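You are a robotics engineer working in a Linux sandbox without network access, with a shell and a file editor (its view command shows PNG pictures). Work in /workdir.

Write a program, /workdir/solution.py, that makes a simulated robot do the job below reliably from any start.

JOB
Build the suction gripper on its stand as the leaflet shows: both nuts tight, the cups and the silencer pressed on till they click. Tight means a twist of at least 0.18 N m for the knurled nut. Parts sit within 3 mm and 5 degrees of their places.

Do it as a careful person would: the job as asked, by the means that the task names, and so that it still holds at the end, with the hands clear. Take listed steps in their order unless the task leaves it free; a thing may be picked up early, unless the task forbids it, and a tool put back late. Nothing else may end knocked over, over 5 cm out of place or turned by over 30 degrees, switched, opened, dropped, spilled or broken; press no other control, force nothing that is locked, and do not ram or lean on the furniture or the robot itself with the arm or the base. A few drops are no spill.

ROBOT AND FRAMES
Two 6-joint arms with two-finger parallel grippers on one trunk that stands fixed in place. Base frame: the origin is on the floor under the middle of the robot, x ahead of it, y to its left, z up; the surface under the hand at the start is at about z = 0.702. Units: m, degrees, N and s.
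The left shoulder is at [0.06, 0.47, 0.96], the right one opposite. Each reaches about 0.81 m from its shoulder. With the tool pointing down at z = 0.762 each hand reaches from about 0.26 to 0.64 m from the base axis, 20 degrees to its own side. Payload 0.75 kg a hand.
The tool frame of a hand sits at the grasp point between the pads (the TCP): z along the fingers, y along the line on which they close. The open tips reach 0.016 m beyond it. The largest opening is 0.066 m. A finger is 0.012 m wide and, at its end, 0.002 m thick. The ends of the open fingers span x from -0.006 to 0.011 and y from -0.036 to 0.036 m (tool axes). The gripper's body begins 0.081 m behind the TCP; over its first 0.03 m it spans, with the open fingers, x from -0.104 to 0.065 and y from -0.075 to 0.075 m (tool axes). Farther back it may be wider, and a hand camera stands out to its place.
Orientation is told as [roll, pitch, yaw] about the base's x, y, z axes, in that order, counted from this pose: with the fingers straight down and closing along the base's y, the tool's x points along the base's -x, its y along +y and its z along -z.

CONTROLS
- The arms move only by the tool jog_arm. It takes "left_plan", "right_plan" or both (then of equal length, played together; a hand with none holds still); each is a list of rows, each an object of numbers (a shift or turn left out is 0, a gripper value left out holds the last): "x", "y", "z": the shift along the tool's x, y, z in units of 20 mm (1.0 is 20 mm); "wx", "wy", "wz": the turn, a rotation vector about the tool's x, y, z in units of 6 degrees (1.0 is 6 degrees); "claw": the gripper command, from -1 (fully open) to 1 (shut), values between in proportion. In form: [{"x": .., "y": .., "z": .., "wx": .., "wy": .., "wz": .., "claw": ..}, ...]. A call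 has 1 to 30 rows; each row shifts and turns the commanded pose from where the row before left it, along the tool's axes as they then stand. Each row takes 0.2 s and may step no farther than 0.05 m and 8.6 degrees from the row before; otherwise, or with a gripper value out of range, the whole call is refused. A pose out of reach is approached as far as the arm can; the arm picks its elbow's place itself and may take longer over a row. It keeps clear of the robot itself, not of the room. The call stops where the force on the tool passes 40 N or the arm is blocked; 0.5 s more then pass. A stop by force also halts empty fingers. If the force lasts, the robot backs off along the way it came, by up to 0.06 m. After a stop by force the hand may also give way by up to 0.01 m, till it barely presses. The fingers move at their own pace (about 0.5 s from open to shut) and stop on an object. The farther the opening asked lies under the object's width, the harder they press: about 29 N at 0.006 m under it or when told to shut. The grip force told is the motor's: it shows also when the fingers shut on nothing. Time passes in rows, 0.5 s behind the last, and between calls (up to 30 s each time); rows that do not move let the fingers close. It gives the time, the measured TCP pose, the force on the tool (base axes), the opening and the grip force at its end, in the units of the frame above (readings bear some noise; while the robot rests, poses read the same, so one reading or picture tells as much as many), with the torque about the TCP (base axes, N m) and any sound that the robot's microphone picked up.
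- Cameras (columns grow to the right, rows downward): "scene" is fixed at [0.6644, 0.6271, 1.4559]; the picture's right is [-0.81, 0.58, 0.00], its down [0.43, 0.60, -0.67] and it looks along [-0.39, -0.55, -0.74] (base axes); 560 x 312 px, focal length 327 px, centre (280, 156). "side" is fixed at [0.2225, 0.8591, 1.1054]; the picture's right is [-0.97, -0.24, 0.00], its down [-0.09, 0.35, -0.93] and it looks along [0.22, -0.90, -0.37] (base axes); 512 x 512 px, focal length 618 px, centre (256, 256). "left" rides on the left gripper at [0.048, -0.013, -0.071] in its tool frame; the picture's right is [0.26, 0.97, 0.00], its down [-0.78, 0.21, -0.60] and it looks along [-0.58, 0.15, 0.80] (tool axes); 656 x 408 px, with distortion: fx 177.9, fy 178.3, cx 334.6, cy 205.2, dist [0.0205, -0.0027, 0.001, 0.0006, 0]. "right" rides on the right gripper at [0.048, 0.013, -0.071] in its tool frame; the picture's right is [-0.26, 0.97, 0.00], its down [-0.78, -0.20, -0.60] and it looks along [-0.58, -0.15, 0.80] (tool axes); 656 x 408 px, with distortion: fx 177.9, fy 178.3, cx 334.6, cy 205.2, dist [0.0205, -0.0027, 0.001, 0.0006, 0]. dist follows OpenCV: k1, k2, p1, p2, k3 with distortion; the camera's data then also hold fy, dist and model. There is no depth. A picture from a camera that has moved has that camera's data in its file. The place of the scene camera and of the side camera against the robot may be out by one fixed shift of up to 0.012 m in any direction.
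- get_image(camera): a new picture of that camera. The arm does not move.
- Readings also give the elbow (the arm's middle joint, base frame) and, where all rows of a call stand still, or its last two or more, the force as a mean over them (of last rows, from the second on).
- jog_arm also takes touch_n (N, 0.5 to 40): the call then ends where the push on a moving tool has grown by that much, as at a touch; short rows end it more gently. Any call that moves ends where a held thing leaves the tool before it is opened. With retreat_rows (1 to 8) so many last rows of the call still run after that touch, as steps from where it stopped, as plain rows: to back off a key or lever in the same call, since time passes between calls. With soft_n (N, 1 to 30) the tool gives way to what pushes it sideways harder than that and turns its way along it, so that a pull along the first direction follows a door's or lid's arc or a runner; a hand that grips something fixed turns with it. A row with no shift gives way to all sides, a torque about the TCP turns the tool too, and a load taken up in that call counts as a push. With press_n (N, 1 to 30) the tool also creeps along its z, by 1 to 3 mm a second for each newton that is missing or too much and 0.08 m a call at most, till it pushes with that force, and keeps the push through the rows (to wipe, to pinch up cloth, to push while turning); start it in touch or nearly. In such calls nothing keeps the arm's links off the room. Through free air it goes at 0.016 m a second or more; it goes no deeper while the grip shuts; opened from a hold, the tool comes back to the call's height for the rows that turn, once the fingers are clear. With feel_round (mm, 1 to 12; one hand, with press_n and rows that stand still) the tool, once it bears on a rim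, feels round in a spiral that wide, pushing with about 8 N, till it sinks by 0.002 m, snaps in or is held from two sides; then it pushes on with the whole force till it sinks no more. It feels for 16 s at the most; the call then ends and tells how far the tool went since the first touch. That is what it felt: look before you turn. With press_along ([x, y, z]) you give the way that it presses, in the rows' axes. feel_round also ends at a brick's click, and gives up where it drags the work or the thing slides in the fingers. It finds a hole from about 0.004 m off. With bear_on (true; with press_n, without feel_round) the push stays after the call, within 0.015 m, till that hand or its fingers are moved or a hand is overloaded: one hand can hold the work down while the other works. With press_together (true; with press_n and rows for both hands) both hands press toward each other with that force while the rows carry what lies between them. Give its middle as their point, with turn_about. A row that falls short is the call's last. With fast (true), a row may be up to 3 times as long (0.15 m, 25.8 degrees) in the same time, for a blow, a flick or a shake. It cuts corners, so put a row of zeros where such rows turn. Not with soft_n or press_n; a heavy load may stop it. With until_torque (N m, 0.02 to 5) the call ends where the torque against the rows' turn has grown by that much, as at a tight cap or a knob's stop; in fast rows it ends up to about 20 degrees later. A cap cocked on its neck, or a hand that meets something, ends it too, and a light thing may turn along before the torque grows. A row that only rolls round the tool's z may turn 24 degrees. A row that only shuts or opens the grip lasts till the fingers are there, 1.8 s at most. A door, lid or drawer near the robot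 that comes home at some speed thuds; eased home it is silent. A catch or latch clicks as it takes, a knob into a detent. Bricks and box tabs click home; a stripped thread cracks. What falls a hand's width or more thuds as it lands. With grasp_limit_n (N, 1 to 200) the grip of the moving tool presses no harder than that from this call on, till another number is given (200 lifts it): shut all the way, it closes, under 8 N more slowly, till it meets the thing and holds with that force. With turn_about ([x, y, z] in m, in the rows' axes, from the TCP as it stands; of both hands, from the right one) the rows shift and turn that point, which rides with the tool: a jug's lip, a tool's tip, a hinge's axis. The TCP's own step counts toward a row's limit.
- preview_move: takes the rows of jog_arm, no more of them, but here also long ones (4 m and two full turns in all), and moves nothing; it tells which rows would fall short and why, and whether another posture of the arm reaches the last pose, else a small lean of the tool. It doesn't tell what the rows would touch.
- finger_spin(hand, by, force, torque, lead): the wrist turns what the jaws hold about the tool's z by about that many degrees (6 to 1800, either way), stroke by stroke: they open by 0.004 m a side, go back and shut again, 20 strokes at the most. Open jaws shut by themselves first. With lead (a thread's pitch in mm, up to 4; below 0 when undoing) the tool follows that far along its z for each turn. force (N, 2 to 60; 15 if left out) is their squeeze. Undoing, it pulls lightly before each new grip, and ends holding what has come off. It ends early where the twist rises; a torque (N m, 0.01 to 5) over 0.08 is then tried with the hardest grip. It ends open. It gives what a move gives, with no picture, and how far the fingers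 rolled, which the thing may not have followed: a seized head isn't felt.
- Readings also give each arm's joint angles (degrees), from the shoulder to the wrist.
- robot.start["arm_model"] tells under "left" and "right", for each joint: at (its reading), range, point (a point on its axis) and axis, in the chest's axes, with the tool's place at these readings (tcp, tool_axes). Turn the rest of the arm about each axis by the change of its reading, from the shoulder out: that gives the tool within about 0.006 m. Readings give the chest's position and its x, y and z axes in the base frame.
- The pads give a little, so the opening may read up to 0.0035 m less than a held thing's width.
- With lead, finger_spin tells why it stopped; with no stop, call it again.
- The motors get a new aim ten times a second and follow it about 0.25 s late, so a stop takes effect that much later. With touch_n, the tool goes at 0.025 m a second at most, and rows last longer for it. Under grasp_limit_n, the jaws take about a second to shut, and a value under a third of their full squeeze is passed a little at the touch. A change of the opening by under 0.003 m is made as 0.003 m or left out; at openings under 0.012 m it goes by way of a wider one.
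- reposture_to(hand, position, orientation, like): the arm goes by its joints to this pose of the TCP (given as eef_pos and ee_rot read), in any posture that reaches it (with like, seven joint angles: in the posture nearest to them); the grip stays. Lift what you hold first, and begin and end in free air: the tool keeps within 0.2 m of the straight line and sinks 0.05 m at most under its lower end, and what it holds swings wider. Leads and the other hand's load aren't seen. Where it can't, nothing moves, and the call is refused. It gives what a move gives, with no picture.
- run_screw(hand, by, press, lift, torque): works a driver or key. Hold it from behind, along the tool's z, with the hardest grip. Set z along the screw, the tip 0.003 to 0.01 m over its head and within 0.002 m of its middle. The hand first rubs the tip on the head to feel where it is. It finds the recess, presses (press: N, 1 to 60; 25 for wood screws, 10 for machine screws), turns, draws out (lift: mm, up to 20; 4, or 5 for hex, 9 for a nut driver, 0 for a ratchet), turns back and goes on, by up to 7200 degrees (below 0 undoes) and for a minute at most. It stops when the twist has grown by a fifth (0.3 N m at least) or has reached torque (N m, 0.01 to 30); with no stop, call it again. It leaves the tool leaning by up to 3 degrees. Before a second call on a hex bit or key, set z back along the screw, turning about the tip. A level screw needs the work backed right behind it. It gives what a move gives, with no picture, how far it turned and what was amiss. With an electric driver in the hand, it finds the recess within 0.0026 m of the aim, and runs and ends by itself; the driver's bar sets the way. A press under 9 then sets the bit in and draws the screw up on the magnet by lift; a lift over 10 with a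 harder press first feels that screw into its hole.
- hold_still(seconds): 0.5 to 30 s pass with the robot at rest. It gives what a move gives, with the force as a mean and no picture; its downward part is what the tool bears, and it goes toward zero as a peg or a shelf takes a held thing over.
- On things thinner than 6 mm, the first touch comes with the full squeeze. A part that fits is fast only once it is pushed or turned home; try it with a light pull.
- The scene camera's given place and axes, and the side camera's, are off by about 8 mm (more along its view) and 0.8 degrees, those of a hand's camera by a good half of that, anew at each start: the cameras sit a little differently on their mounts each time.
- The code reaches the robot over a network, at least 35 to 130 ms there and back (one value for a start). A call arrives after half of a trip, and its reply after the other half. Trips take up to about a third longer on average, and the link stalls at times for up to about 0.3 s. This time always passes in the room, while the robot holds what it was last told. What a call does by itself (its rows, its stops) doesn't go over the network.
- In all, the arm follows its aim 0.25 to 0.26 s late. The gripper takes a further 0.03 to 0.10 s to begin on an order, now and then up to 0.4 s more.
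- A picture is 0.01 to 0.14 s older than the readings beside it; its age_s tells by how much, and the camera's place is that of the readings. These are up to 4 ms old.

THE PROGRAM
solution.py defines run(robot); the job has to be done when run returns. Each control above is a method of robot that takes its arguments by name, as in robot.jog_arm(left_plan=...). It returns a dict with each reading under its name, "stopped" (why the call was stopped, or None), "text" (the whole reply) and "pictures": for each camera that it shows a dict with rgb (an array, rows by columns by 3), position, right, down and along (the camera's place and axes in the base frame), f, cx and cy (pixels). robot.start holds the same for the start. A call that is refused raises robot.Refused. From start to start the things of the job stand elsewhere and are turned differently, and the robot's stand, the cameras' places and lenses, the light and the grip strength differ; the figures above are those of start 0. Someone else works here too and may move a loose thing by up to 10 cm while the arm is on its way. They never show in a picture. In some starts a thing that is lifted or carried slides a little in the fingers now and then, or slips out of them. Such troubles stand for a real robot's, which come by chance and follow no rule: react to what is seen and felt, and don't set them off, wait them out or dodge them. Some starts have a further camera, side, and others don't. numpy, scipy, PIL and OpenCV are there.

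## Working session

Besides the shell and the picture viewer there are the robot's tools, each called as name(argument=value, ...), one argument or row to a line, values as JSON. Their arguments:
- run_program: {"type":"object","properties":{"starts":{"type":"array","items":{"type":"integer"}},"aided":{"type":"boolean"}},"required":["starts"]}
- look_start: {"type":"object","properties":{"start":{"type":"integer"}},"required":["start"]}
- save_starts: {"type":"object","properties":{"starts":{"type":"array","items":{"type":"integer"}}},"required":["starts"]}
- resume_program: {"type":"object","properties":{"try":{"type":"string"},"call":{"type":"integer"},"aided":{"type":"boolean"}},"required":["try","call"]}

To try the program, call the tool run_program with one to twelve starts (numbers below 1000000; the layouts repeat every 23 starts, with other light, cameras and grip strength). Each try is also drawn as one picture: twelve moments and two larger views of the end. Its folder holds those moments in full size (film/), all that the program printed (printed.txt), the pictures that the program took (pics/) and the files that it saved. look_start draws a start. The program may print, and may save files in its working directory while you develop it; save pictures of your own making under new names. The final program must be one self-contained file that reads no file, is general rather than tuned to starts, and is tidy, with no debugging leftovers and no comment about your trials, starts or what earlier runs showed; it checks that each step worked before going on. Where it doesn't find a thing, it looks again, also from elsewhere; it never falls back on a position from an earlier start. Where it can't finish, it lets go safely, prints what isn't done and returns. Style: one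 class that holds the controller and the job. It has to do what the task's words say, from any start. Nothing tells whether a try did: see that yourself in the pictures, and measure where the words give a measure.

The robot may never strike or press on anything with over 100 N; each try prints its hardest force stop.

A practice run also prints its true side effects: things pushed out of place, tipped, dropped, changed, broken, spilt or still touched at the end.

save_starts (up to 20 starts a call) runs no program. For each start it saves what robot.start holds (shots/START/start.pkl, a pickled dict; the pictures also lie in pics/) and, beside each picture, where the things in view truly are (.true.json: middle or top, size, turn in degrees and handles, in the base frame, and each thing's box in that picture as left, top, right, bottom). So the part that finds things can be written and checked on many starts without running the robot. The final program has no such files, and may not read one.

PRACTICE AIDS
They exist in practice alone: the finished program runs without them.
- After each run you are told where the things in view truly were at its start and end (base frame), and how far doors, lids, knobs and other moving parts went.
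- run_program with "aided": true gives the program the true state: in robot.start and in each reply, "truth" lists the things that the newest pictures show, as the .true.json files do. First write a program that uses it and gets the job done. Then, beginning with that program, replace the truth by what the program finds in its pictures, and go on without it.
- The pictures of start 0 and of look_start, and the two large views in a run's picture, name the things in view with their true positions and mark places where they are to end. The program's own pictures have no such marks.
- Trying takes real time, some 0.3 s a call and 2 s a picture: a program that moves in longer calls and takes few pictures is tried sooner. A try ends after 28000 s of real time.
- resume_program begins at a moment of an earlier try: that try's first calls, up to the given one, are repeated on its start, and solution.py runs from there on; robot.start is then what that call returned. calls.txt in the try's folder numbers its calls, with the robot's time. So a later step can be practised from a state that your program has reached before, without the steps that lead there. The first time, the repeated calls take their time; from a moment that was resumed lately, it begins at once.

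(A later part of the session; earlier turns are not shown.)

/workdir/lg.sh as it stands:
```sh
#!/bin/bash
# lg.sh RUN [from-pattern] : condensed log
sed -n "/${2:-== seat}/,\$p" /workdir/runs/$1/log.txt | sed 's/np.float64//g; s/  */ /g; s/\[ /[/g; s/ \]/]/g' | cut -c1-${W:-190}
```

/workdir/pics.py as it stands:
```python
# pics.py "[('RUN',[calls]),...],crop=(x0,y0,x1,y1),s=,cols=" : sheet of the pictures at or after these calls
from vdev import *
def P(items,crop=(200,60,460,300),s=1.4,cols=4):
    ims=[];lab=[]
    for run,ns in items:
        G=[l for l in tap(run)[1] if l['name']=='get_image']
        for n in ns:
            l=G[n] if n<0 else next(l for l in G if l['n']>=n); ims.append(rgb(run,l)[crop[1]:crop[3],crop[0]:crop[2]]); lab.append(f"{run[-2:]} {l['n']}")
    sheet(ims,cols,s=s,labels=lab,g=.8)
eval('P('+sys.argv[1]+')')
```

```bash
cd /workdir; W=130 ./lg.sh 021_start5 '== seat 0' | sed '/== seat 1/,$d' | sed -n '/route manifold \[394/,/hover/p' | grep -v 'stand\|keeper' | head -50; echo; W=130 ./lg.sh 021_start6 '== seat 0' | sed '/== seat 1/,$d' | sed -n '/shut manifold/,/hover/p' | grep -v 'stand\|keeper'
```

```text
 route manifold [394.43 63.01 728.59] 7.5 right skew 0 toll 3.5 beta -35 h 15 seat
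 #183 right [382.74 25.82 758.26]
 manifold 0.99/191 q1.14 [0.2 -0.1 0.2 -0.4 -0.4 -0.]
 manifold 1.00/196 q1.14 [0. -0.2 0.1 -0.2 -0.1 -0.]
 #187 right [390.93 30.98 745.18]
 manifold 1.00/217 q1.09 [-0.3 -0.3 -0.3 -0.1 0. -0.]
 manifold 1.00/218 q1.09 [-0. -0.1 0. -0.1 -0. -0.]
 shut manifold miss [-0.59 0.62 0.36 -0.26 -0.01 -0.13] w 56.6 32.3
 #196 right [388.82 34.65 749.02]
 manifold 0.99/105 q0.89 [0.1 2.6 -1.8 -6.3 -2.8 -2.9]
 route manifold held 2.8 right skew 0 toll 3.5 beta 33 h 15 seat
 SETBACK a part slipped out of the fingers ['stopped in row 6 (right hand): the held thing left the tool; the commanded pose is no
 seek manifold stage 0 [481.79 12.55 762.]
 #202 right [475.44 -6.12 822.69]
 #204 right [479.8 -15.32 817.65]
 #206 right [461.7 12.45 817.94]
 plate manifold q 1.00 m 717 [447.19 48.31 701.87]
 manifold 1.00/218 q1.17 [0.6 -0.5 -0.1 -0.3 -0.1 -0.]
 manifold 0.97/255 q0.98 [-0.1 0.7 0. 0.1 -0. 0.]
 manifold 0.98/203 q1.03 [-0.4 -0.6 -0.3 -0. -0. 0.1]
 found manifold [447.34 28.43 729.06] -90.4360735723352
 route manifold [447.34 28.43 729.06] 8.5 right skew 0 toll 3.5 beta -35 h 15 seat
 #209 right [443.53 -14.33 764.55]
 manifold 1.00/219 q1.13 [-0.3 -0.5 -0.4 -0.2 -0.1 -0.1]
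 manifold 1.00/219 q1.13 [-0. -0. 0. -0.1 -0.1 -0.1]
 #211 right [443.27 -0.09 750.13]
 manifold 1.00/218 q1.12 [0.2 0.1 0.2 0. -0.1 0.1]
 manifold 1.00/219 q1.12 [0. -0. 0. -0. -0. 0.]
 shut manifold miss [0.04 0.37 -0.5 -0.08 -0.01 0.2] w 57.0 32.5
 #220 right [437.47 4.53 745.02]
 manifold 0.99/157 q1.03 [-0.2 1.2 -1.1 -0.8 -3.7 -2.5]
 route manifold held 3.1 right skew 0 toll 3.5 beta 30 h 15 seat
 #222 right [557.36 -72.63 785.1]
 manifold 1.00/158 q1.05 [-0.1 0.2 -0.1 0. -0.2 -0.1]
 #227 right [558.16 -66.87 779.41]
 manifold 0.99/158 q1.05 [-0. 0.1 -0. -0. -0. 0.]
 hover [-1.35 -0.26 21.64 -0.13 0.05 0.07] w 56.0

 shut manifold miss [-0.94 -0.19 -0.65 0.18 -0.18 0.19] w 56.6 32.9
 #133 left [482.13 189.22 757.11]
 manifold 0.99/152 q0.88 [-0.5 0. 0.2 0.1 -0.3 -0.1]
 route manifold held 7.2 left skew 0 toll 3.5 beta 35 h 14 seat
 #136 left [553.08 21.16 777.88]
 manifold 1.00/147 q0.91 [0. -0.1 -0.4 1.1 -0. 0.4]
 #138 left [554.3 16.28 777.31]
 manifold 1.00/146 q0.91 [0.1 -0.1 -0.1 0. -0.1 0.1]
 hover [-0.56 2.22 22.28 1.27 -0.06 0.1] w 56.6
```

```bash
cd /workdir; W=150 ./lg.sh 021_start5 '== seat 9' | grep -v 'stand\|manifold [01]\|hint\|closer' | uniq | head -40
```

```text
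== seat 9 keeper call 789 t 1193 cpu 150
 route keeper [488.53 -303.7 720.16] 9.5 right skew 0 toll 3.5 beta 35 h 6 seat
 #792 right [457.81 -295.33 774.21]
 keeper 0.98/178 q1.00 [0.6 0. 0.6 -0.1 -0. -0.]
 keeper 0.97/177 q1.01 [0. -0. 0.1 -0. 0.1 -0.1]
 #794 right [470.76 -300.47 757.96]
 keeper 0.98/208 q1.01 [-0.1 0.2 -0.2 0. 0. 0.]
 keeper 0.98/210 q1.01 [0. 0. -0. -0. -0. 0.]
 shut keeper miss [0.9 -0.13 0.32 -0.03 0.1 0.01] w 56.3 32.0
 #801 right [480.58 -303.36 779.2]
 keeper 0.83/165 q0.77 [-0.4 0.3 0.9 0.1 -0.1 -0.1]
 route keeper held 3.8 right skew 0 toll 3.5 beta 30 h 6 seat
 SETBACK a part slipped out of the fingers ['stopped in row 30 (right hand): the held thing left the tool; the commanded pose is now the measured one'
 seek keeper stage 0 [567.58 -25. 762.]
 #807 right [558.08 -42.46 819.65]
 #809 right [535.14 -43.31 854.48]
 #812 right [507.55 -11.21 836.54]
 plate keeper q 0.89 m 0 [651.98 -32.74 702.63]
 plate keeper q 0.89 m 0 [651.99 -32.74 702.62]
 plate keeper q 0.89 m 375 [651.99 -32.73 702.41]
 keeper 0.98/159 q0.97 [0.1 -1.3 -0. -0.1 -0.1 -0.2]
 keeper 0.99/196 q1.04 [0.8 0.5 0.9 0. -0.2 0.]
 keeper 0.92/37 q0.63 [-0.1 -0.2 -0.1 0.1 0. -0.1]
 found keeper [651.97 -33.79 706.4] -87.3731372359291
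 route!! keeper [651.97 -33.79 706.4] inf left skew 0 toll 0.0 beta -45 h 4 seat
 SETBACK no grasp was found []
 route!! keeper [651.97 -33.79 706.4] inf left skew 0 toll 0.0 beta -45 h 4 seat
 SETBACK no grasp was found []
 route!! keeper [651.97 -33.79 706.4] inf left skew 0 toll 0.0 beta -45 h 4 seat
 SETBACK no grasp was found []
 route!! keeper [651.97 -33.79 706.4] inf left skew 0 toll 0.0 beta -45 h 4 seat
 SETBACK no grasp was found []
 route!! keeper [651.97 -33.79 706.4] inf left skew 0 toll 0.0 beta -45 h 4 seat
 SETBACK no grasp was found []
 route!! keeper [651.97 -33.79 706.4] inf left skew 0 toll 0.0 beta -45 h 4 seat
 SETBACK no grasp was found []
 route!! keeper [651.97 -33.79 706.4] inf left skew 0 toll 0.0 beta -45 h 4 seat
 SETBACK no grasp was found []
 route!! keeper [651.97 -33.79 706.4] inf left skew 0 toll 0.0 beta -45 h 4 seat
 SETBACK no grasp was found []
```

```bash
cd /workdir; W=150 ./lg.sh 021_start8 '== seat 11' | sed '/== seat 12/,$d' | grep -v 'stand\|manifold [01B]\|keeper\|^ #' | uniq | head -70
```

```text
== seat 11 nut call 693 t 1102 cpu 89
 route nut [513.1 -321.88 722.42] 4.0 right skew 0 toll 0.0 beta 10 h 8 seat
 nut 0.95/101 q0.77 [-1.2 -1.9 0.5 -2.6 -3.1 -0.1]
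 nut 0.96/113 q0.79 [-0.2 0.5 0.2 3.5 2. 0.3]
 shut nut miss [-1.14 0.29 0.79 0.18 -0.12 0.13] w 24.3 32.9
 nut 0.94/101 q0.94 [0.2 0. 0.6 -0.5 0.8 0.]
 route nut held 1.6 right skew 0 toll 0.0 beta 9 h 8 seat
 SETBACK a part slipped out of the fingers ['stopped in row 5 (right hand): the held thing left the tool; the commanded pose is now the measured one']
 seek nut stage 0 [528.67 -268.46 732.]
 nut hint 0.32 [494. -292. 710.] 3 True q 0.25 m 62 [493.1 -293.83 716.34] tilt 90
 nut hint 0.19 [506. -304. 752.] 2 True q -0.14 m -22 [500.73 -311.28 744.68] tilt 100
 nut hint 0.15 [450. -324. 729.] 2 False q 0.04 m 6 [461.41 -316.85 729.15] tilt 76
 nut hint 0.14 [490. -364. 729.] 1 False q 0.20 m 13 [497.37 -366.61 733.09] tilt 36
 nut hint 0.14 [478. -340. 752.] 1 False q -0.10 m -6 [483.19 -339.49 757.69] tilt 36
 nut hint 0.14 [366. -272. 752.] 1 False q 0.17 m 11 [367.68 -281.65 766.5] tilt 98
 nut hint 0.13 [550. -236. 710.] 3 False q 0.04 m 8 [556.41 -227.24 713.59] tilt 84
 nut hint 0.13 [462. -228. 752.] 1 False q 0.14 m 8 [460.13 -235.02 752.77] tilt 92
 nut hint 0.13 [502. -284. 729.] 3 True q 0.05 m 9 [505.5 -285.51 740.85] tilt 71
 nut hint 0.13 [402. -324. 729.] 2 False q 0.07 m 11 [410.44 -321.69 736.65] tilt 81
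 nut hint 0.13 [502. -304. 719.] 3 True q -0.03 m -8 [497. -299.15 718.04] tilt 76
 seek nut stage 1 [528.67 -268.46 732.]
 nut hint 0.30 [498. -292. 719.] 4 True q 0.36 m 101 [493.07 -293.93 715.68] tilt 91
 nut hint 0.20 [506. -140. 710.] 3 False q 0.07 m 20 [498.82 -139.94 715.9] tilt 37
 nut hint 0.19 [486. -300. 710.] 4 True q 0.39 m 103 [493.22 -294.07 715.42] tilt 90
 nut hint 0.18 [486. -284. 710.] 4 True q 0.37 m 98 [493.21 -294.03 715.29] tilt 90
 nut hint 0.16 [502. -284. 740.] 4 True q -0.02 m -5 [495.88 -296.41 753.82] tilt 114
 nut hint 0.15 [494. -140. 729.] 2 False q 0.12 m 27 [500.9 -150.01 716.94] tilt 26
 nut hint 0.15 [506. -304. 752.] 4 True q -0.12 m -32 [506.5 -308.92 748.5] tilt 92
 nut hint 0.15 [398. -376. 729.] 2 False q 0.05 m 12 [395.33 -378.15 735.91] tilt 91
 nut hint 0.14 [398. -328. 729.] 3 False q -0.02 m -6 [403.94 -323.46 736.5] tilt 42
 nut hint 0.14 [550. -236. 710.] 4 False q 0.02 m 4 [556.77 -226.78 713.28] tilt 84
 nut hint 0.14 [414. -180. 752.] 1 False q 0.22 m 16 [411.29 -190.38 763.71] tilt 106
 closer q -0.01 m -3 [422.65 -196.45 766.05] tilt 92
 seek nut stage 2 [528.67 -268.46 732.]
 nut hint 0.33 [498. -292. 719.] 4 True q 0.28 m 87 [493. -293.81 716.13] tilt 92
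 nut hint 0.24 [430. 332. 729.] 4 False q -0.10 m -23 [421.47 317.54 729.92] tilt 103
 nut hint 0.23 [486. -300. 729.] 4 True q 0.28 m 102 [492.68 -294.02 717.27] tilt 89
 nut hint 0.22 [518. 404. 729.] 4 False q 0.15 m 18 [529.57 413.2 719.19] tilt 99
 nut hint 0.22 [486. -284. 710.] 4 True q 0.24 m 70 [492.65 -293.82 715.64] tilt 91
 nut hint 0.22 [478. 336. 729.] 4 False q 0.15 m 11 [481.87 335.79 716.62] tilt 90
 nut hint 0.21 [530. 356. 729.] 4 False q 0.12 m 6 [534.45 354.86 715.1] tilt 58
 nut hint 0.21 [622. 424. 729.] 4 False q 0.04 m 6 [622.96 436.47 721.43] tilt 102
 nut hint 0.20 [474. 384. 729.] 4 False q 0.09 m 5 [473.17 385.71 715.44] tilt 89
 nut hint 0.19 [510. -140. 710.] 4 False q 0.10 m 42 [508.18 -135.82 712.41] tilt 23
 nut hint 0.18 [502. 144. 710.] 4 False q 0.29 m 61 [504.89 146.11 711.04] tilt 96
 SHORT path 4
 SHORT path 0
 closer q 0.04 m 17 [505.77 143.63 708.81] tilt 6
 SETBACK a part (nut) was not found []
 seek nut stage 0 [528.67 -268.46 732.]
 nut hint 0.28 [490. -296. 710.] 3 True q 0.36 m 85 [492.16 -293.96 713.54] tilt 95
 nut hint 0.23 [498. -288. 729.] 3 True q 0.33 m 81 [491.96 -294.14 713.45] tilt 96
 nut hint 0.18 [506. -300. 710.] 3 True q 0.09 m 20 [503.35 -297.17 709.55] tilt 29
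 nut hint 0.18 [490. -320. 729.] 3 True q 0.04 m 10 [491.75 -305.85 741.06] tilt 103
 nut hint 0.17 [506. -144. 710.] 2 False q 0.10 m 5 [507.55 -138.14 711.56] tilt 68
 nut hint 0.15 [350. -348. 752.] 2 False q 0.04 m 5 [357.18 -353.23 743.79] tilt 35
 nut hint 0.15 [534. -320. 729.] 2 False q -0.00 m -1 [531.31 -315.99 721.37] tilt 44
 nut hint 0.15 [446. -320. 729.] 2 False q -0.06 m -10 [459.9 -314.55 722.36] tilt 38
 nut hint 0.14 [490. -280. 710.] 3 True q 0.33 m 80 [492.05 -293.96 713.76] tilt 96
 nut hint 0.14 [346. -372. 752.] 2 False q 0.14 m 14 [344.22 -363.09 739.83] tilt 30
 nut hint 0.14 [510. -156. 729.] 2 False q -0.03 m -3 [503.81 -158.8 724.71] tilt 42
 seek nut stage 1 [528.67 -268.46 732.]
 nut hint 0.33 [498. -292. 719.] 4 True q 0.26 m 79 [491.97 -293.99 714.6] tilt 96
 nut hint 0.25 [486. -300. 710.] 4 False q 0.20 m 51 [492.18 -294.17 713.11] tilt 89
 closer q 0.41 m 131 [491.97 -294.59 715.05] tilt 92
 nut hint 0.22 [506. -144. 710.] 4 False q -0.10 m -36 [506.62 -142.26 713.7] tilt 41
 nut hint 0.20 [486. -284. 710.] 4 True q 0.27 m 78 [491.64 -294.31 713.61] tilt 97
 nut hint 0.17 [494. -324. 729.] 4 True q 0.03 m 9 [493.7 -299.14 716.72] tilt 82
 nut hint 0.17 [446. -320. 729.] 4 False q -0.03 m -10 [444.09 -318.71 741.37] tilt 97
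 nut hint 0.16 [422. -180. 710.] 4 False q 0.30 m 30 [420.94 -193.16 711.55] tilt 106
```

```bash
cd /workdir; W=150 ./lg.sh 021_start2 '== seat 10' | sed '/== seat 12/,$d' | grep -v 'stand\|manifold [01B]\|keeper\|^ #\|stroke\|hint\|closer' | uniq | head -90
```

```text
== seat 10 nut call 617 t 904 cpu 93
 route nut [395.45 -345.75 716.64] 15.2 right skew 0 toll 0.0 beta 90 h 8 (array([373.79, -27. , 714.8]), array([0., 1., 0.]))
 nut 0.91/85 q0.71 [1.5 -0.3 7.1 -0.7 -4.4 3.6]
 nut 0.81/75 q0.51 [0.2 0. -0.1 0.1 -0.2 -0.4]
 shut nut miss [-0.18 -1.28 0.22 0.05 0.02 -0.26] w 21.9 33.3
 nut 0.95/62 q0.90 [0.6 -1.2 -2.5 0.9 5.7 -0.9]
 route nut held 14.2 right skew 0 toll 0.0 beta 45 h 9 (array([373.79, -27. , 714.8]), array([0., 1., 0.]))
 nut 0.91/72 q0.81 [0.1 -0.3 -1.3 1. -0. 0.1]
 nut 0.84/67 q0.60 [0.1 -0. -0.4 5. -0.1 0.2]
 put nut [2.57 -0.21 3.76 0.21 -0.27 0.05]
 nut 0.96/88 q0.68 [-3.3 -3.5 -3.2 0.3 0. -0.3]
 seek nut stage 0 [373.07 -23.65 715.42]
 found nut [372.52 -22.77 716.59] axis [0.01 1. 0.06] q 0.58
 route nut [372.52 -22.77 716.59] 6.9 left skew 0 toll 0.0 beta 45 h 8 seat
 nut 0.82/80 q0.65 [-1.3 0.5 -0. 2.5 0.1 -1.1]
 nut 0.90/83 q0.68 [0.1 0.1 1.2 -0.5 -0.1 0.9]
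 shut nut miss [-0.09 0.69 -0.8 -0.12 0.19 -0.07] w 24.1 33.1
 nut 0.94/47 q0.63 [0.1 0.2 -0.4 -5.3 0.2 -0.]
 route nut held 6.2 left skew 0 toll 0.0 beta 38 h 7 seat
 nut BAD 0.80/43 q0.24 [0.1 -0.4 -0.1 -0.1 0.1 0.]
 nut BAD 0.71/20 q0.03 [0.3 -2.3 -0.9 10.5 0.7 -0.5]
 nut 0.88/43 q0.28 [0.4 -1.3 -0.3 -0.1 0.4 0.]
 nut 0.90/43 q0.42 [0. -0.4 -0.1 0. 0.3 -0.1]
 hover [0.04 -1.2 19.51 -0.05 0.26 0.31] w 24.1
 landed [-0.12 1.8 -0.59 0.03 -0.21 -0.11] slow [0.28 -0.96] [0.6, 0.0, 2.2]
 RUB nut 0 [1.68 0.16 -4.29 -1.17 -0.68 0.54] [-1.5, -0.1, 1.0]
 nut 0.90/35 q0.35 [-0.1 0.3 -0. 0.4 0.1 0.]
 pushed [0.89 -0.58 -9.6 -0.97 -0.61 0.6] [-2.5, 1.7, 2.3] []
 CHECK nut q 0.01 [-0.36 -0.05 2.19 -3.19 4.25 -0.06]
 CHECK nut q -0.07 [0.18 -0.86 1.53 -4.25 1.79 0.02]
 CHECK nut q -0.05 [0.55 -0.18 4.11 0.65 -0.59 -0.05]
 SETBACK a part does not sit at its place []
 seek nut stage 0 [504.01 61.89 762.]
 seek nut stage 1 [504.01 61.89 762.]
 SHORT path 0
 SHORT path 5
 seek nut stage 2 [504.01 61.89 762.]
 SETBACK a part (nut) was not found []
 route nut [321.77 -191.12 707.39] 8.7 right skew 0 toll 0.0 beta 0 h 8 (array([374.05, -20. , 702.]), array([0., 0., 1.]))
 nut 0.86/101 q0.73 [0.9 -0.9 2.7 3.8 4.1 0.2]
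 nut 0.86/101 q0.73 [0.2 -0.7 -2.1 -1.6 1.5 0.1]
 shut nut miss [0.32 0.15 -0.46 -0.42 -0.05 -0.17] w 24.5 33.7
 nut 0.72/77 q0.66 [-0.3 -0. 0.1 -0.9 -0.3 0.]
 route nut held 7.5 right skew 0 toll 0.0 beta -1 h 7 (array([374.04, -20. , 702.]), array([0., 0., 1.]))
 nut 0.92/98 q0.80 [-0.1 -0.3 -0.7 -0.7 -0.7 0.]
 nut 0.90/94 q0.74 [-0.1 -0.2 -0.3 -0.2 -0.3 0.]
 put nut [-0.25 0.8 -1.01 -0. -0. -0.3]
 nut 0.92/109 q0.70 [0.3 -1.2 -3.6 3.6 -0.9 0.]
 route nut [374.09 -20.4 704.5] 3.3 left skew 0 toll 0.0 beta 20 h 8 seat
 nut 0.94/108 q0.83 [-0.6 0.8 3.6 -0.7 1.6 0.2]
 nut 0.90/101 q0.82 [-0.3 1. 1.6 -0.7 0.6 0.]
 shut nut miss [0.77 -0.45 -0.12 -0.13 -0.06 -0.19] w 24.0 33.4
 nut 0.95/93 q0.91 [-0.2 0.9 -0.4 -0.1 -0.3 -0.]
 route nut held 1.2 left skew 0 toll 0.0 beta 19 h 9 seat
 nut 0.97/96 q0.95 [-0.1 0.1 0.1 0. -0.5 0.]
 nut 0.96/95 q1.00 [-0.1 0. 0.1 -0. -0.3 0.]
 hover [-0.45 -4.23 20.66 -0.49 -0.72 -0.33] w 24.0
 landed [2.36 -5.58 9.43 -1.39 -1.8 -0.22] slow [0.96 -0.28] [-3.0, 2.0, 24.2]
 RUB nut 0 [1.58 -5.08 8.28 -1.22 -1.77 0.53] [-2.9, 0.1, 22.9]
 nut 0.97/92 q0.98 [0.4 0.1 1.3 0.3 2.6 -0.]
 pushed [2.42 -5.39 9.85 -1.08 0.34 0.51] [-1.9, 0.8, 14.3] []
 nut 0.96/91 q0.96 [-0.1 0.1 0.5 -0.2 0.1 0.]
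 hover [-1.01 1.73 16.94 0.04 0.46 0.18] w 24.0
 landed [3.69 -2.34 1.99 -0.2 -0.55 0.17] slow [0.97 -0.24] [-5.2, 4.9, 15.3]
 RUB nut 1 [3.75 -2.75 1.91 -0.24 -0.45 0.63] [-3.3, 4.6, 14.8]
 nut 0.96/92 q0.93 [-0.1 0.1 0.1 -0. 0.1 -0.]
 pushed [4.31 -3.04 2.24 -0.27 -0.44 0.67] [-5.4, 6.5, 13.6] []
 nut 0.96/92 q0.94 [-0.1 0.1 0. -0. 0.2 0.]
 hover [-1.79 0.94 16.96 0.21 0.55 -0.17] w 24.0
 landed [0.24 -2.52 3.22 -1.77 -1.12 -0.5] slow [0.97 -0.23] [0.0, -0.5, 0.8]
 RUB nut 2 [4.27 0.73 2.27 -1.7 -2.2 1.48] [1.5, -1.1, 1.0]
 nut 0.96/94 q0.92 [-0. 0. 0. -0.1 -0.2 0.]
 pushed [5.01 -0.32 2.45 -2.12 -2.61 1.51] [0.5, -0.5, 1.3] []
 nut 0.96/94 q0.95 [-0. -0. 0. -0.1 0.1 0.]
 hover [0.99 0.34 16.82 -0.1 -0.05 0.08] w 24.0
 landed [1.6 -1.57 2.24 -0.21 -0.39 -0.02] slow [0.97 -0.23] [-5.8, 5.9, 12.6]
 RUB nut 3 [4.01 -4.91 2.28 -0.5 -1.37 -0.45] [-4.2, 4.6, 14.1]
 nut 0.95/91 q0.96 [-0.1 0. 0.1 0. 0. -0.]
 pushed [4.96 -5.5 2.65 -0.49 -1.51 -0.63] [-0.7, 0.4, 7.6] []
 nut 0.94/91 q0.91 [0. -0. 0. -0. -0. -0.]
 hover [-0.05 1.01 16.9 0.11 0.11 0.22] w 24.0
 landed [-2.23 0.95 -0.75 -0.55 -0.03 -0.22] slow [0.98 -0.22] [4.5, -5.3, -2.6]
 RUB nut 4 [3.97 2.4 0.77 -1.14 -1.52 0.54] [0.1, -0.2, -2.2]
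 nut 0.98/96 q0.96 [0. -0. -0. -0.1 -0.1 0.]
 pushed [5.48 0.31 -0.18 -1.7 -2. 0.44] [-0.2, 0.9, 3.7] []
 nut 0.98/95 q0.95 [0. -0. -0. -0. 0.1 -0.]
 hover [0.48 -0.63 17.17 -0.21 0.21 0.23] w 24.0
 landed [-3.05 1.12 -1.07 1.18 0.85 -0.06] slow [0.97 -0.23] [-3.6, 5.4, 1.4]
 RUB nut 5 [5.86 2.22 -0.66 1.19 -1.29 0.76] [-2.9, 3.1, 1.4]
 nut 0.93/92 q0.93 [-0.1 0. 0. -0. 0.1 0.]
```

```bash
cd /workdir; W=150 ./lg.sh 021_start2 '== seat 10' | sed '/== seat 11/,$d' | grep -v 'stand\|manifold [01B]\|keeper\|stroke\|hint\|closer' | sed -n '/route nut held 6.2/,/seek nut stage 1/p' | grep '#\|hover\|RUB\|pushed\|CHECK'; grep -n '== seat 11' -A22 runs/021_start8/log.txt | grep '#' | tail -4
```

```text
 #666 left [498.9 70.71 828.06]
 #667 left [499. 70.37 828.13]
 #669 left [499.21 72.97 815.15]
 hover [0.04 -1.2 19.51 -0.05 0.26 0.31] w 24.1
 RUB nut 0 [1.68 0.16 -4.29 -1.17 -0.68 0.54] [-1.5, -0.1, 1.0]
 #673 left [499.74 73.59 795.64]
 pushed [0.89 -0.58 -9.6 -0.97 -0.61 0.6] [-2.5, 1.7, 2.3] []
 #678 left [524.36 94.82 837.18]
 CHECK nut q 0.01 [-0.36 -0.05 2.19 -3.19 4.25 -0.06]
 #680 left [477.29 52.03 844.34]
 CHECK nut q -0.07 [0.18 -0.86 1.53 -4.25 1.79 0.02]
 #682 left [485.7 81.71 846.56]
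 CHECK nut q -0.05 [0.55 -0.18 4.11 0.65 -0.59 -0.05]
 #687 left [499.36 61.32 823.29]
 #689 left [497.72 71.56 821.59]
 #692 left [513.5 79.09 823.13]
 #694 left [369.51 41.38 808.57]
 #696 left [379.83 65.45 813.34]
 #699 left [350.1 46.61 813.96]
 #701 left [537.41 63.81 822.23]
 #703 left [554.8 67.73 823.08]
 #705 left [533.98 63.99 827.42]
714-     #712 right [ 509.56 -323.5   786.95]
719-     #718 right [ 534.62 -285.45  795.95]
720-     #720 right [ 526.79 -275.19  789.63]
722-     #722 right [ 510.13 -266.28  794.56]
```

```bash
cd /workdir; python3 pics.py "[('021_start2',[669,673,678,680,682,687])],crop=(130,20,530,300),s=1.1,cols=3"
```

```text
(no output)
```

View /workdir/v/a.png

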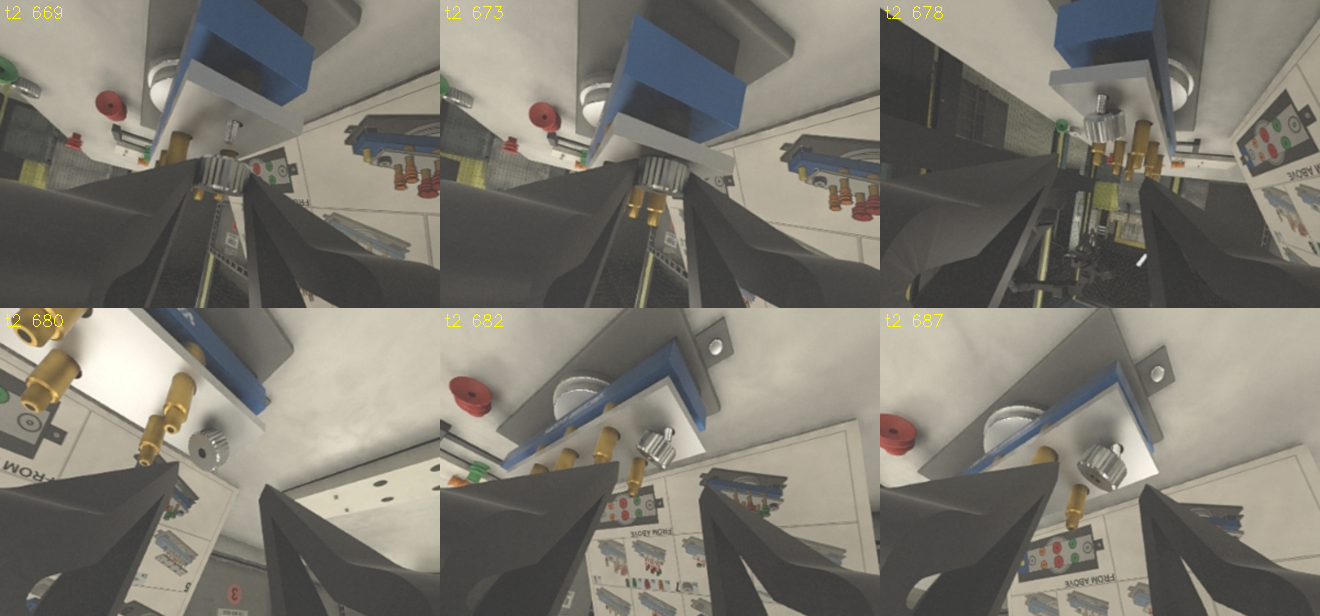

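```bash
cd /workdir; cat > /tmp/c.py <<'E'
import re,glob
for f in sorted(glob.glob('/workdir/runs/021_*/log.txt')):
    L=[re.sub(' +',' ',l.strip()) for l in open(f)]
    for i,l in enumerate(L):
        if l.startswith('SETBACK') and ('not seen' in l or 'has moved' in l or 'slipped' in l):
            j=max(k for k in range(i) if L[k].startswith('#')); kind=[x for x in L[:i] if x.startswith('shut')][-1].split()[1]
            if kind=='manifold': continue
            rt=[x for x in L[:i] if x.startswith('route')][-1]
            fits=[x.split(' ',1)[1] for x in L[j:i] if x.startswith(kind+' ')][:2]
            print(f.split('/')[-2][9:],L[j].split()[0],kind,l[8:30],re.search(r'beta \S+',rt).group(0),'|',' | '.join(fits)[:130])
E
python3 /tmp/c.py
```

```text
0 #766 nut a part has moved in th beta 20 | BAD 0.54/52 q-0.10 [ 2.3 1.3 1.4 -2.6 4. 0. ] | 0.98/101 q0.89 [ 0.1 -0.5 -9. 1.3 0.7 -0.1]
0 #799 green the part in the hand i beta 40 | BAD 0.56/45 q0.21 [-0.6 -0.3 0.2 0.1 -0.9 0. ] | BAD 0.56/45 q0.20 [-0.7 -0.3 0.2 -0.1 -1. 0. ]
0 #807 green the part in the hand i beta 40 | BAD 0.62/51 q0.21 [ 0.2 0.1 -0.2 -0.1 1.9 -0. ] | BAD 0.61/50 q0.20 [ 0.2 0. -0.2 0.1 2.3 -0.1]
0 #983 green a part has moved in th beta 50 | BAD 0.47/48 q-0.02 [1.3 1.3 3.4 6.3 6.7 0.9] | 0.85/61 q0.64 [-0.4 3.9 12.3 -0. -0.4 2. ]
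0 #1018 green the part in the hand i beta 37 | BAD 0.50/32 q0.14 [ 0.3 -0. 0.4 -7.1 15.9 -0.8] | BAD 0.46/30 q0.10 [-0.1 -0.4 0.4 -6.1 15.2 -0.8]
0 #1022 green the part in the hand i beta 39 | BAD 0.46/29 q0.01 [ 0.6 0.3 0.7 -5.3 12.2 -0.1] | BAD 0.48/30 q0.01 [ 0.9 0.2 0.6 -5. 12.7 -0.3]
1 #160 green the part in the hand i beta 180 | BAD 0.18/14 q-1.05 [ 0.6 -5.6 -4.1 -0.9 -1.2 -1.5] | BAD 0.24/18 q-0.60 [ 0.7 -5.5 -4.4 -0.7 0.4 -1.3]
11 #1227 green the part in the hand i beta 40 | BAD 0.59/36 q0.30 [ 0.1 0.1 0.1 -0.3 0.1 -0. ] | BAD 0.58/34 q0.29 [ 0. -0. 0.2 -0.2 -0.2 -0. ]
11 #1231 green the part in the hand i beta 40 | BAD 0.49/31 q0.12 [-0.3 0.2 -0. -1.1 1.4 0. ] | BAD 0.52/32 q0.14 [-0.3 0.3 0. -1.3 1.4 0. ]
11 #1260 green the part in the hand i beta 38 | BAD 0.46/38 q-0.12 [ -0.3 0.2 -1.3 4.9 -11.9 0.7] | BAD 0.43/36 q-0.04 [ -1.2 0.6 -1.1 1.8 -10.7 -0.2]
11 #1264 green the part in the hand i beta 38 | BAD 0.57/38 q0.44 [-2.9 0.9 0.9 -0.7 -2.5 -0. ] | BAD 0.44/19 q0.02 [ 1.5 0.5 -0.6 -2.9 -2.2 0. ]
13 #352 stem a part has moved in th beta 30 | BAD 0.45/43 q-0.09 [-0.2 -1.3 0.5 3.9 -0.7 0. ] | 0.63/67 q0.34 [ -0.4 -4.5 -11.1 0.2 -0.1 -0. ]
2 #270 stem a part has moved in th beta 30 | BAD 0.42/44 q-0.38 [-0.3 -4.5 -7.3 7.2 -0.2 0.1] | BAD 0.48/51 q-0.01 [-0. -6. -8.5 8.6 0.5 0.3]
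2 #297 stem the part in the hand i beta 50 | BAD 0.29/32 q-0.55 [-1.1 1.1 3.1 13.2 1.3 1.1] | BAD 0.27/30 q-0.75 [-1. 1. 3.1 13.6 1.1 1.1]
2 #302 stem the part in the hand i beta 37 | BAD 0.38/44 q-0.22 [ 3.5 -1.1 -6.1 6.8 6.1 -0.4] | BAD 0.29/22 q-0.24 [-13.2 5.9 14.4 4.9 15.3 1.1]
2 #1863 green the part in the hand i beta -130 | BAD 0.56/56 q0.36 [ 0.1 3.3 -0.1 -0.3 0.5 -1.1] | BAD 0.53/53 q0.35 [ 0. 3.2 -0.1 -0.2 0.3 -1.8]
22 #145 orange the part in the hand i beta 180 | BAD 0.19/13 q-0.71 [-0.8 6.9 -4.8 0.2 -0.1 -0. ] | BAD 0.23/16 q-0.39 [-0.7 2. 13.4 1.2 0.7 -2. ]
22 #425 stem the part in the hand i beta 45 | BAD 0.39/24 q0.12 [ 2.1 0.2 0.1 -1. 13.4 -0.5] | BAD 0.31/11 q-0.19 [ 6.7 1.1 5. -4. 25.4 -0.6]
22 #429 stem a part has moved in th beta 35 | BAD 0.59/43 q0.26 [-1. 0.7 -5.1 -6.4 0.5 -0.3] | BAD 0.55/44 q0.19 [ 3.5 -2.5 -8.9 -4.7 2.5 -0. ]
22 #1646 green the part in the hand i beta 39 | BAD 0.58/30 q0.13 [ 0.2 0.1 -0.2 -0.1 4.3 0.1] | BAD 0.63/31 q0.19 [ 0.3 -0. -0.1 -0. 3.3 -0.1]
22 #1650 green the part in the hand i beta 39 | BAD 0.61/37 q0.34 [-1.2 -0.4 0.6 -0. -2.7 -0.3] | BAD 0.59/36 q0.30 [-1.3 -0.3 0.7 -0.1 -3.3 -0.5]
22 #1650 green a part slipped out of  beta 39 | BAD 0.61/37 q0.34 [-1.2 -0.4 0.6 -0. -2.7 -0.3] | BAD 0.59/36 q0.30 [-1.3 -0.3 0.7 -0.1 -3.3 -0.5]
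22 #1677 green the part in the hand i beta -130 | BAD 0.54/43 q0.26 [-1.6 -0.1 -0.6 0. -0.1 -0. ] | BAD 0.55/44 q0.26 [-1.7 -0.1 -0.6 0. 0.1 -0.1]
22 #1707 green the part in the hand i beta 39 | BAD 0.57/25 q0.05 [-3.8 -0.2 0.5 0.9 0. 0.1] | BAD 0.33/16 q-0.52 [-6.1 -0.9 1.1 -2.5 9.1 0. ]
4 #1062 green the part in the hand i beta 40 | BAD 0.55/41 q0.21 [-1.7 -1. 1. 1. -3.1 -0.1] | BAD 0.54/40 q0.18 [-2.8 -1.2 1.1 1. -3.6 -0.3]
4 #1179 silencer the part in the hand i beta 39 | BAD 0.57/47 q0.34 [ 0.2 3.3 -1.2 -3.6 -0.2 0.1] | BAD 0.59/49 q0.34 [ 0.4 4.5 -1.5 -4.7 -0.2 0.1]
5 #801 keeper a part slipped out of  beta 30 | 0.83/165 q0.77 [-0.4 0.3 0.9 0.1 -0.1 -0.1]
6 #1105 green the part in the hand i beta 29 | BAD 0.40/43 q0.13 [ 2.5 0.6 11.5 0.6 1. -0. ] | BAD 0.42/45 q0.15 [ 2.4 0.6 11.6 0.6 0.9 0. ]
6 #1390 green the part in the hand i beta 37 | BAD 0.38/23 q-0.09 [ 0.9 -0. -0.1 -2.6 4.6 -0.1] | BAD 0.46/27 q0.01 [ 0.6 -0.1 0.1 -2.6 3. -0.1]
6 #1394 green the part in the hand i beta 39 | BAD 0.50/40 q-0.03 [ 0.9 0.6 -0.6 3.4 -10.8 -0.6] | BAD 0.46/37 q-0.16 [ 0.7 0.4 -0.6 4.8 -11.2 -0.1]
8 #433 keeper a part has moved in th beta 33 | BAD 0.22/35 q-0.75 [-0.1 0.1 -0.2 -2.2 0.1 -0.2] | 0.87/166 q0.88 [-0.1 -0.5 -6.6 0.9 0.3 -0.2]
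8 #712 nut a part slipped out of  beta 9 | 0.94/101 q0.94 [ 0.2 0. 0.6 -0.5 0.8 0. ]
9 #1037 green the part in the hand i beta 38 | BAD 0.49/36 q0.19 [-0.6 -0. 0.3 -0.5 0. -0. ] | BAD 0.57/47 q0.41 [-0.3 0.1 0.2 1. -1.9 0. ]
9 #1041 green the part in the hand i beta 38 | BAD 0.42/22 q0.07 [ 0.5 0.2 -0.2 2. -3.1 0. ] | BAD 0.57/43 q0.41 [ 2.7 1. -0.7 -0.9 2.6 0. ]
```

```bash
cd /workdir; python3 pics.py "[('021_start0',[799,1018]),('021_start11',[1227,1260]),('021_start22',[1646,1707,145]),('021_start4',[1062,1179]),('021_start6',[1105,1390]),('021_start9',[1037]),('021_start2',[270,297]),('021_start1',[160])],crop=(275,110,415,240),s=1.9,cols=5"
```

```text
(no output)
```

View /workdir/v/a.png

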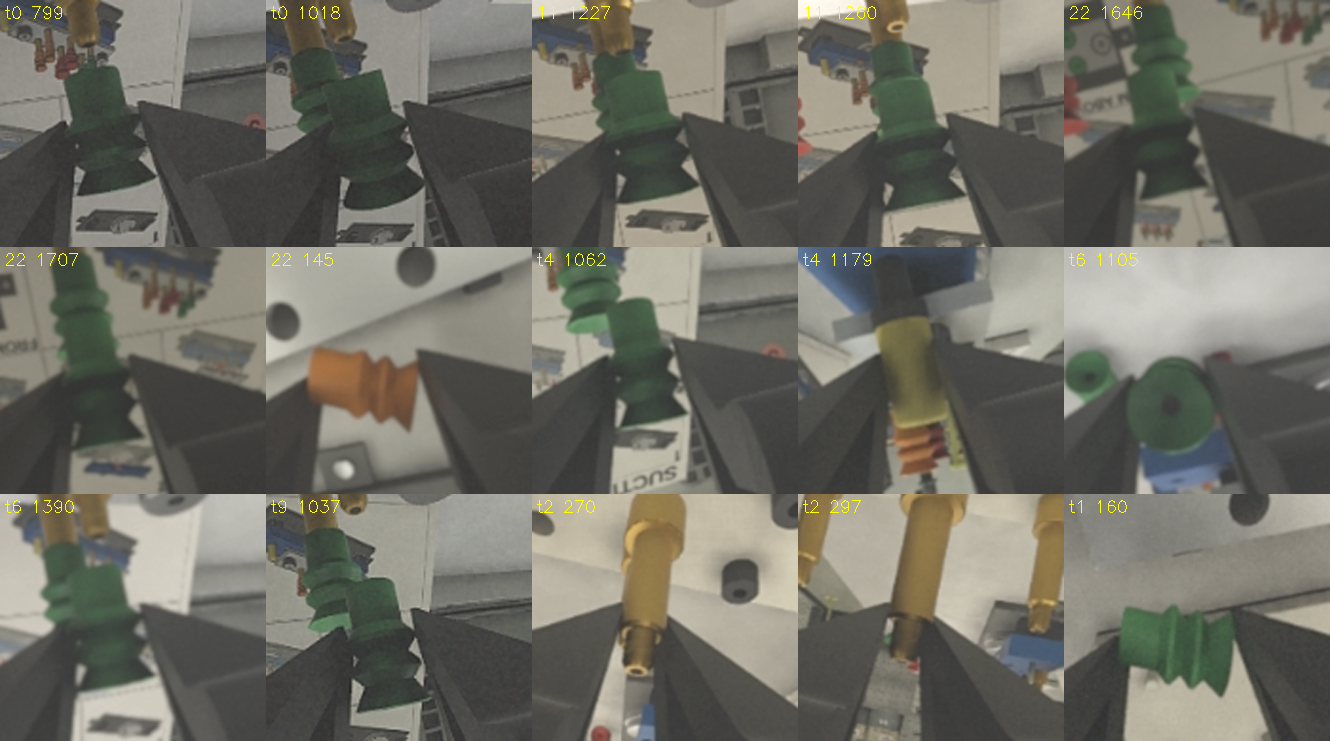

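```bash
cd /workdir; cat src/b_shapes.py; cat rerun.py
```

```text
# ---------------------------------------------------------------- shapes (mm)

# How an outline shows: the weights of red, green and blue, whether the inside is higher (1),
# lower (-1) or either (0), and the least step that counts, with white at 1.
PAINTS = {
    'blue': ((-1, 0, 1), 1, 0.035), 'brass': ((0.6, 0, -1), 1, 0.035), 'green': ((-1, 1, 0), 1, 0.025),
    'red': ((1, -1, 0), 1, 0.035), 'dark': ((0.3, 0.4, 0.3), -1, 0.03), 'hole': ((0.3, 0.4, 0.3), -1, 0.025),
    'throat': ((0.3, 0.4, 0.3), -1, 0.02), 'metal': ((0.3, 0.4, 0.3), 0, 0.02),
    'crease': ((0.3, 0.4, 0.3), 0, 0.015), 'none': ((0, 0, 0), 0, 1.0)}
PAINT = {name: i for i, name in enumerate(PAINTS)}
CHANNEL, POLARITY, CONTRAST = (np.array(column, np.float32) for column in zip(*PAINTS.values()))


def block(corners, paint, creases=False, step=5.0):
    """A six-faced solid; corner 4i + 2j + k is the low (0) or high (1) one along x, y and z."""
    V = np.array(corners, float) * MM
    planes, rims = {}, []
    for bit in (4, 2, 1):
        for high in (0, bit):
            a, b, c, d = V[[i for i in range(8) if i & bit == high]]
            middle = (a + b + c + d) / 4
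            n = unit(np.cross(d - a, c - b))
            n = n * np.sign(n @ (middle - V.mean(0)))
            planes[bit, high] = np.r_[n, n @ middle]
    for bit in (4, 2, 1):
        for i in (i for i in range(8) if not i & bit):
            edge = V[i | bit] - V[i]
            count = max(1, int(norm(edge) / (step * MM)))
            sides = [planes[other, i & other][:3] for other in (4, 2, 1) if other != bit]
            rims += [np.r_[V[i] + edge * (k + 0.5) / count, unit(edge), *sides, PAINT[paint], creases]
                     for k in range(count)]
    return Record(planes=np.array(list(planes.values())), corners=V, rims=rims, paint=PAINT[paint])


def box(x, y, z, paint, creases=False, step=5.0):
    return block([(a, b, c) for a in x for b in y for c in z], paint, creases, step)


def lathe(profile, paint, x=0.0, y=0.0, creases=(), step=1.2):
    """A solid of revolution about z from (height, radius) pairs; creases lists rims that show."""
    P = np.array([(profile[0][0], 0), *profile, (profile[-1][0], 0)], float) * MM
    along = unit(np.diff(P, axis=0))
    centre, rims, flanks = np.array([x, y, 0.0]) * MM, [], []
    for i in range(1, len(P) - 1):
        (dz0, dr0), (dz1, dr1), (z, r) = along[i - 1], along[i], P[i]
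        if dr0 * dz1 - dz0 * dr1 > 0.1:
            count = int(np.clip(2 * np.pi * r / (step * MM), 12, 48))
            for angle in np.arange(count) * 2 * np.pi / count:
                out = np.array([np.cos(angle), np.sin(angle), 0])
                rims.append(np.r_[centre + out * r + UP * z, np.cross(UP, out), out * dz0 - UP * dr0,
                                  out * dz1 - UP * dr1, PAINT[paint], i - 1 in creases])
        if dz1 > 0.1:
            count = int(round(norm(P[i + 1] - P[i]) / (step * MM)))
            flanks += [np.r_[P[i] + (P[i + 1] - P[i]) * (k + 0.5) / count, dz1, dr1, centre[:2], PAINT[paint]]
                       for k in range(count)]
    cones = [np.r_[a[0], b[0], a[1], b[1], centre[:2], PAINT[paint]]
             for a, b in zip(P, P[1:]) if b[0] > a[0]]
    return Record(cones=cones, rims=rims, flanks=flanks)


def hole(x, y, z, diameter, facing=1, paint='hole'):
    """A dark opening in a face that looks up (1) or down (-1); a throat lies in a hollow under the face."""
    count = int(np.clip(diameter * 1.6, 10, 20))
    turn = np.arange(count) * 2 * np.pi / count
    outs = np.stack([np.cos(turn), np.sin(turn), 0 * turn], 1)
    return Record(holes=[np.r_[(np.array([x, y, z]) + out * diameter / 2) * MM, np.cross(UP, out), out, PAINT[paint], facing]
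                         for out in outs])


def shape(*pieces):
    """Joins pieces into the arrays that outlines, sight lines and clearances are worked out from."""
    def gather(name, width):
        return np.array([row for piece in pieces for row in getattr(piece, name, [])]).reshape(-1, width)
    blocks = [piece for piece in pieces if hasattr(piece, 'planes')]
    s = Record(rims=gather('rims', 14), flanks=gather('flanks', 7), holes=gather('holes', 11),
               cones=gather('cones', 7), blocks=blocks)
    s.points = np.vstack([s.rims[:, :3], *[b.corners for b in blocks]])
    s.centre = (s.points.min(0) + s.points.max(0)) / 2
    s.radius = norm(s.points - s.centre).max() + 2 * MM
    return s


def outline(s, eye):
    """The edge samples of a shape that face an eye: places, tangents, outward ways and paints."""
    r = s.rims
    sight = unit(eye - r[:, :3])
    first, second = (sight * r[:, 6:9]).sum(1), (sight * r[:, 9:12]).sum(1)
    most, least, creased = np.maximum(first, second), np.minimum(first, second), r[:, 13] > 0
    top = np.where(first > second, r[:, 8], r[:, 11]) > 0.9
    edge = (least < -0.02) & (most > np.where(creased & ~top, 0.3, 0))
    crease = creased & (least > 0.02)
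    back = np.where((first < second)[:, None], r[:, 6:9], r[:, 9:12])
    out = np.cross(r[:, 3:6], sight)
    out *= np.sign((out * (back + r[:, 6:9] + r[:, 9:12])).sum(1))[:, None]
    parts = [np.c_[r[:, :6], out, np.where(crease, PAINT['crease'], r[:, 12])][edge | crease]]
    h = s.holes
    parts.append(h[unit(eye - h[:, :3])[:, 2] * h[:, 10] > np.where(h[:, 9] == PAINT['throat'], 0.62, 0.25), :10])
    if len(s.flanks):
        z, radius, dz, dr, x, y, paint = s.flanks.T
        cosine = (dz * radius + dr * (eye[2] - z)) / (dz * np.maximum(np.hypot(eye[0] - x, eye[1] - y), 1e-6))
        for side in (1, -1):
            angle = np.arctan2(eye[1] - y, eye[0] - x) + side * np.arccos(np.clip(cosine, -1, 1))
            c, n = np.cos(angle), np.sin(angle)
            parts.append(np.c_[x + radius * c, y + radius * n, z, dr * c, dr * n, dz,
                               dz * c, dz * n, -dr, paint][np.abs(cosine) < 0.97])
    return np.vstack(parts)


def crossings(s, eye, ways, reach):
    """For each solid of a shape: its paint, and whether each sight line meets it within its reach."""
    paints, hits = [], []
    for b in s.blocks:
        slope = ways @ b.planes[:, :3].T
        t = (b.planes[:, 3] - b.planes[:, :3] @ eye) / np.where(np.abs(slope) < 1e-9, 1e-9, slope)
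        enter = np.where(slope < 0, t, 0).max(1)
        paints.append([b.paint])
        hits.append((enter < np.minimum(np.where(slope < 0, 9.0, t).min(1), reach))[:, None])
    if len(s.cones):
        z0, z1, r0, r1, x, y, paint = s.cones.T
        dx, dy, dz = ways.T[:, :, None]
        dz = np.where(np.abs(dz) < 1e-9, 1e-9, dz)
        ta, tb = (z0 - eye[2]) / dz, (z1 - eye[2]) / dz
        near, far = np.maximum(np.minimum(ta, tb), 0), np.minimum(np.maximum(ta, tb), reach[:, None])
        k = (r1 - r0) / (z1 - z0)
        ex, ey, er = eye[0] - x, eye[1] - y, r0 + k * (eye[2] - z0)
        a, b, c = dx * dx + dy * dy - (k * dz) ** 2, ex * dx + ey * dy - er * k * dz, ex * ex + ey * ey - er * er
        middle = np.clip(-b / np.where(np.abs(a) < 1e-12, 1e-12, a), near, far)
        least = np.minimum.reduce([(a * t + 2 * b) * t + c for t in (near, far, middle)])
        paints.append(paint)
        hits.append((near < far) & (least < 0))
    return np.concatenate(paints), np.hstack(hits)
# replays a logged try offline with the code it ran; collects what track() saw
from vdev import *
import io,contextlib
class Done(BaseException): pass
class Replay:
    class Refused(Exception): pass
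    def __init__(s,run,upto=None): s.run=run; s.start,s.L=tap(run); s.i=0; s.tag=''; s.upto=upto or len(s.L); s.truth=s.start.get('truth')
    def __getattr__(s,name):
        def call(**kw):
            if s.i>=s.upto: raise Done()
            while s.L[s.i]['name']!=name or name=='get_image' and s.L[s.i]['tag']!=s.tag:
                if name!='get_image': return s.reply
                if s.L[s.i]['name']=='get_image':
                    if s.tag=='': return s.shot
                else: s.reply=s.L[s.i]['r']; s.b.read(s.reply)
                s.i+=1
                if s.i>=s.upto: raise Done()
            l=s.L[s.i]; s.i+=1; r=dict(l['r']); s.last=l
            if name!='get_image': s.reply=r
            if name=='get_image':
                c=kw['camera']; p=dict(r['pictures'][c]); r['pictures']={c:p}
                if 'rgb' not in p: p['rgb']=rgb(s.run,l)
                s.shot=r
            return r
        return call
def rerun(run,upto=None,patch=None,entry='experiment',quiet=True,code=None):
    g={'__name__':'x'}; exec(open(code or f'/workdir/runs/{run}/solution.py').read(),g); d='/tmp/x_'+run.split('_')[1]; os.makedirs(d,exist_ok=True); os.chdir(d); C=g['GripperBuilder']; rob=Replay(run,upto); seen=[]; box=Record(b=None,g=g,robot=rob)
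    track=C.track; init=C.__init__
    def tr(b,view,thing,*a,**k):
        r=track(b,view,thing,*a,**k)
        seen.append(Record(n=rob.i,tag=rob.last['tag'] if rob.i else '',view=Record(**vars(view)),kind=thing.kind,T=b.where(thing),held=thing.holder is not None,res=r,id=[t is thing for t in b.things].index(True),others=[(t.kind,b.where(t)) for t in b.things if t is not thing and not t.lost],tool=b.tool(view.arm),width=view.arm.width)); return r
    def ini(b,*a,**k): box.b=rob.b=b; init(b,*a,**k)
    C.track=tr; C.__init__=ini
    if patch: patch(g)
    with contextlib.redirect_stdout(io.StringIO()) if quiet else contextlib.nullcontext():
        try: g[entry](rob)
        except Done: pass
    os.chdir('/workdir'); box.seen=seen; return box
```

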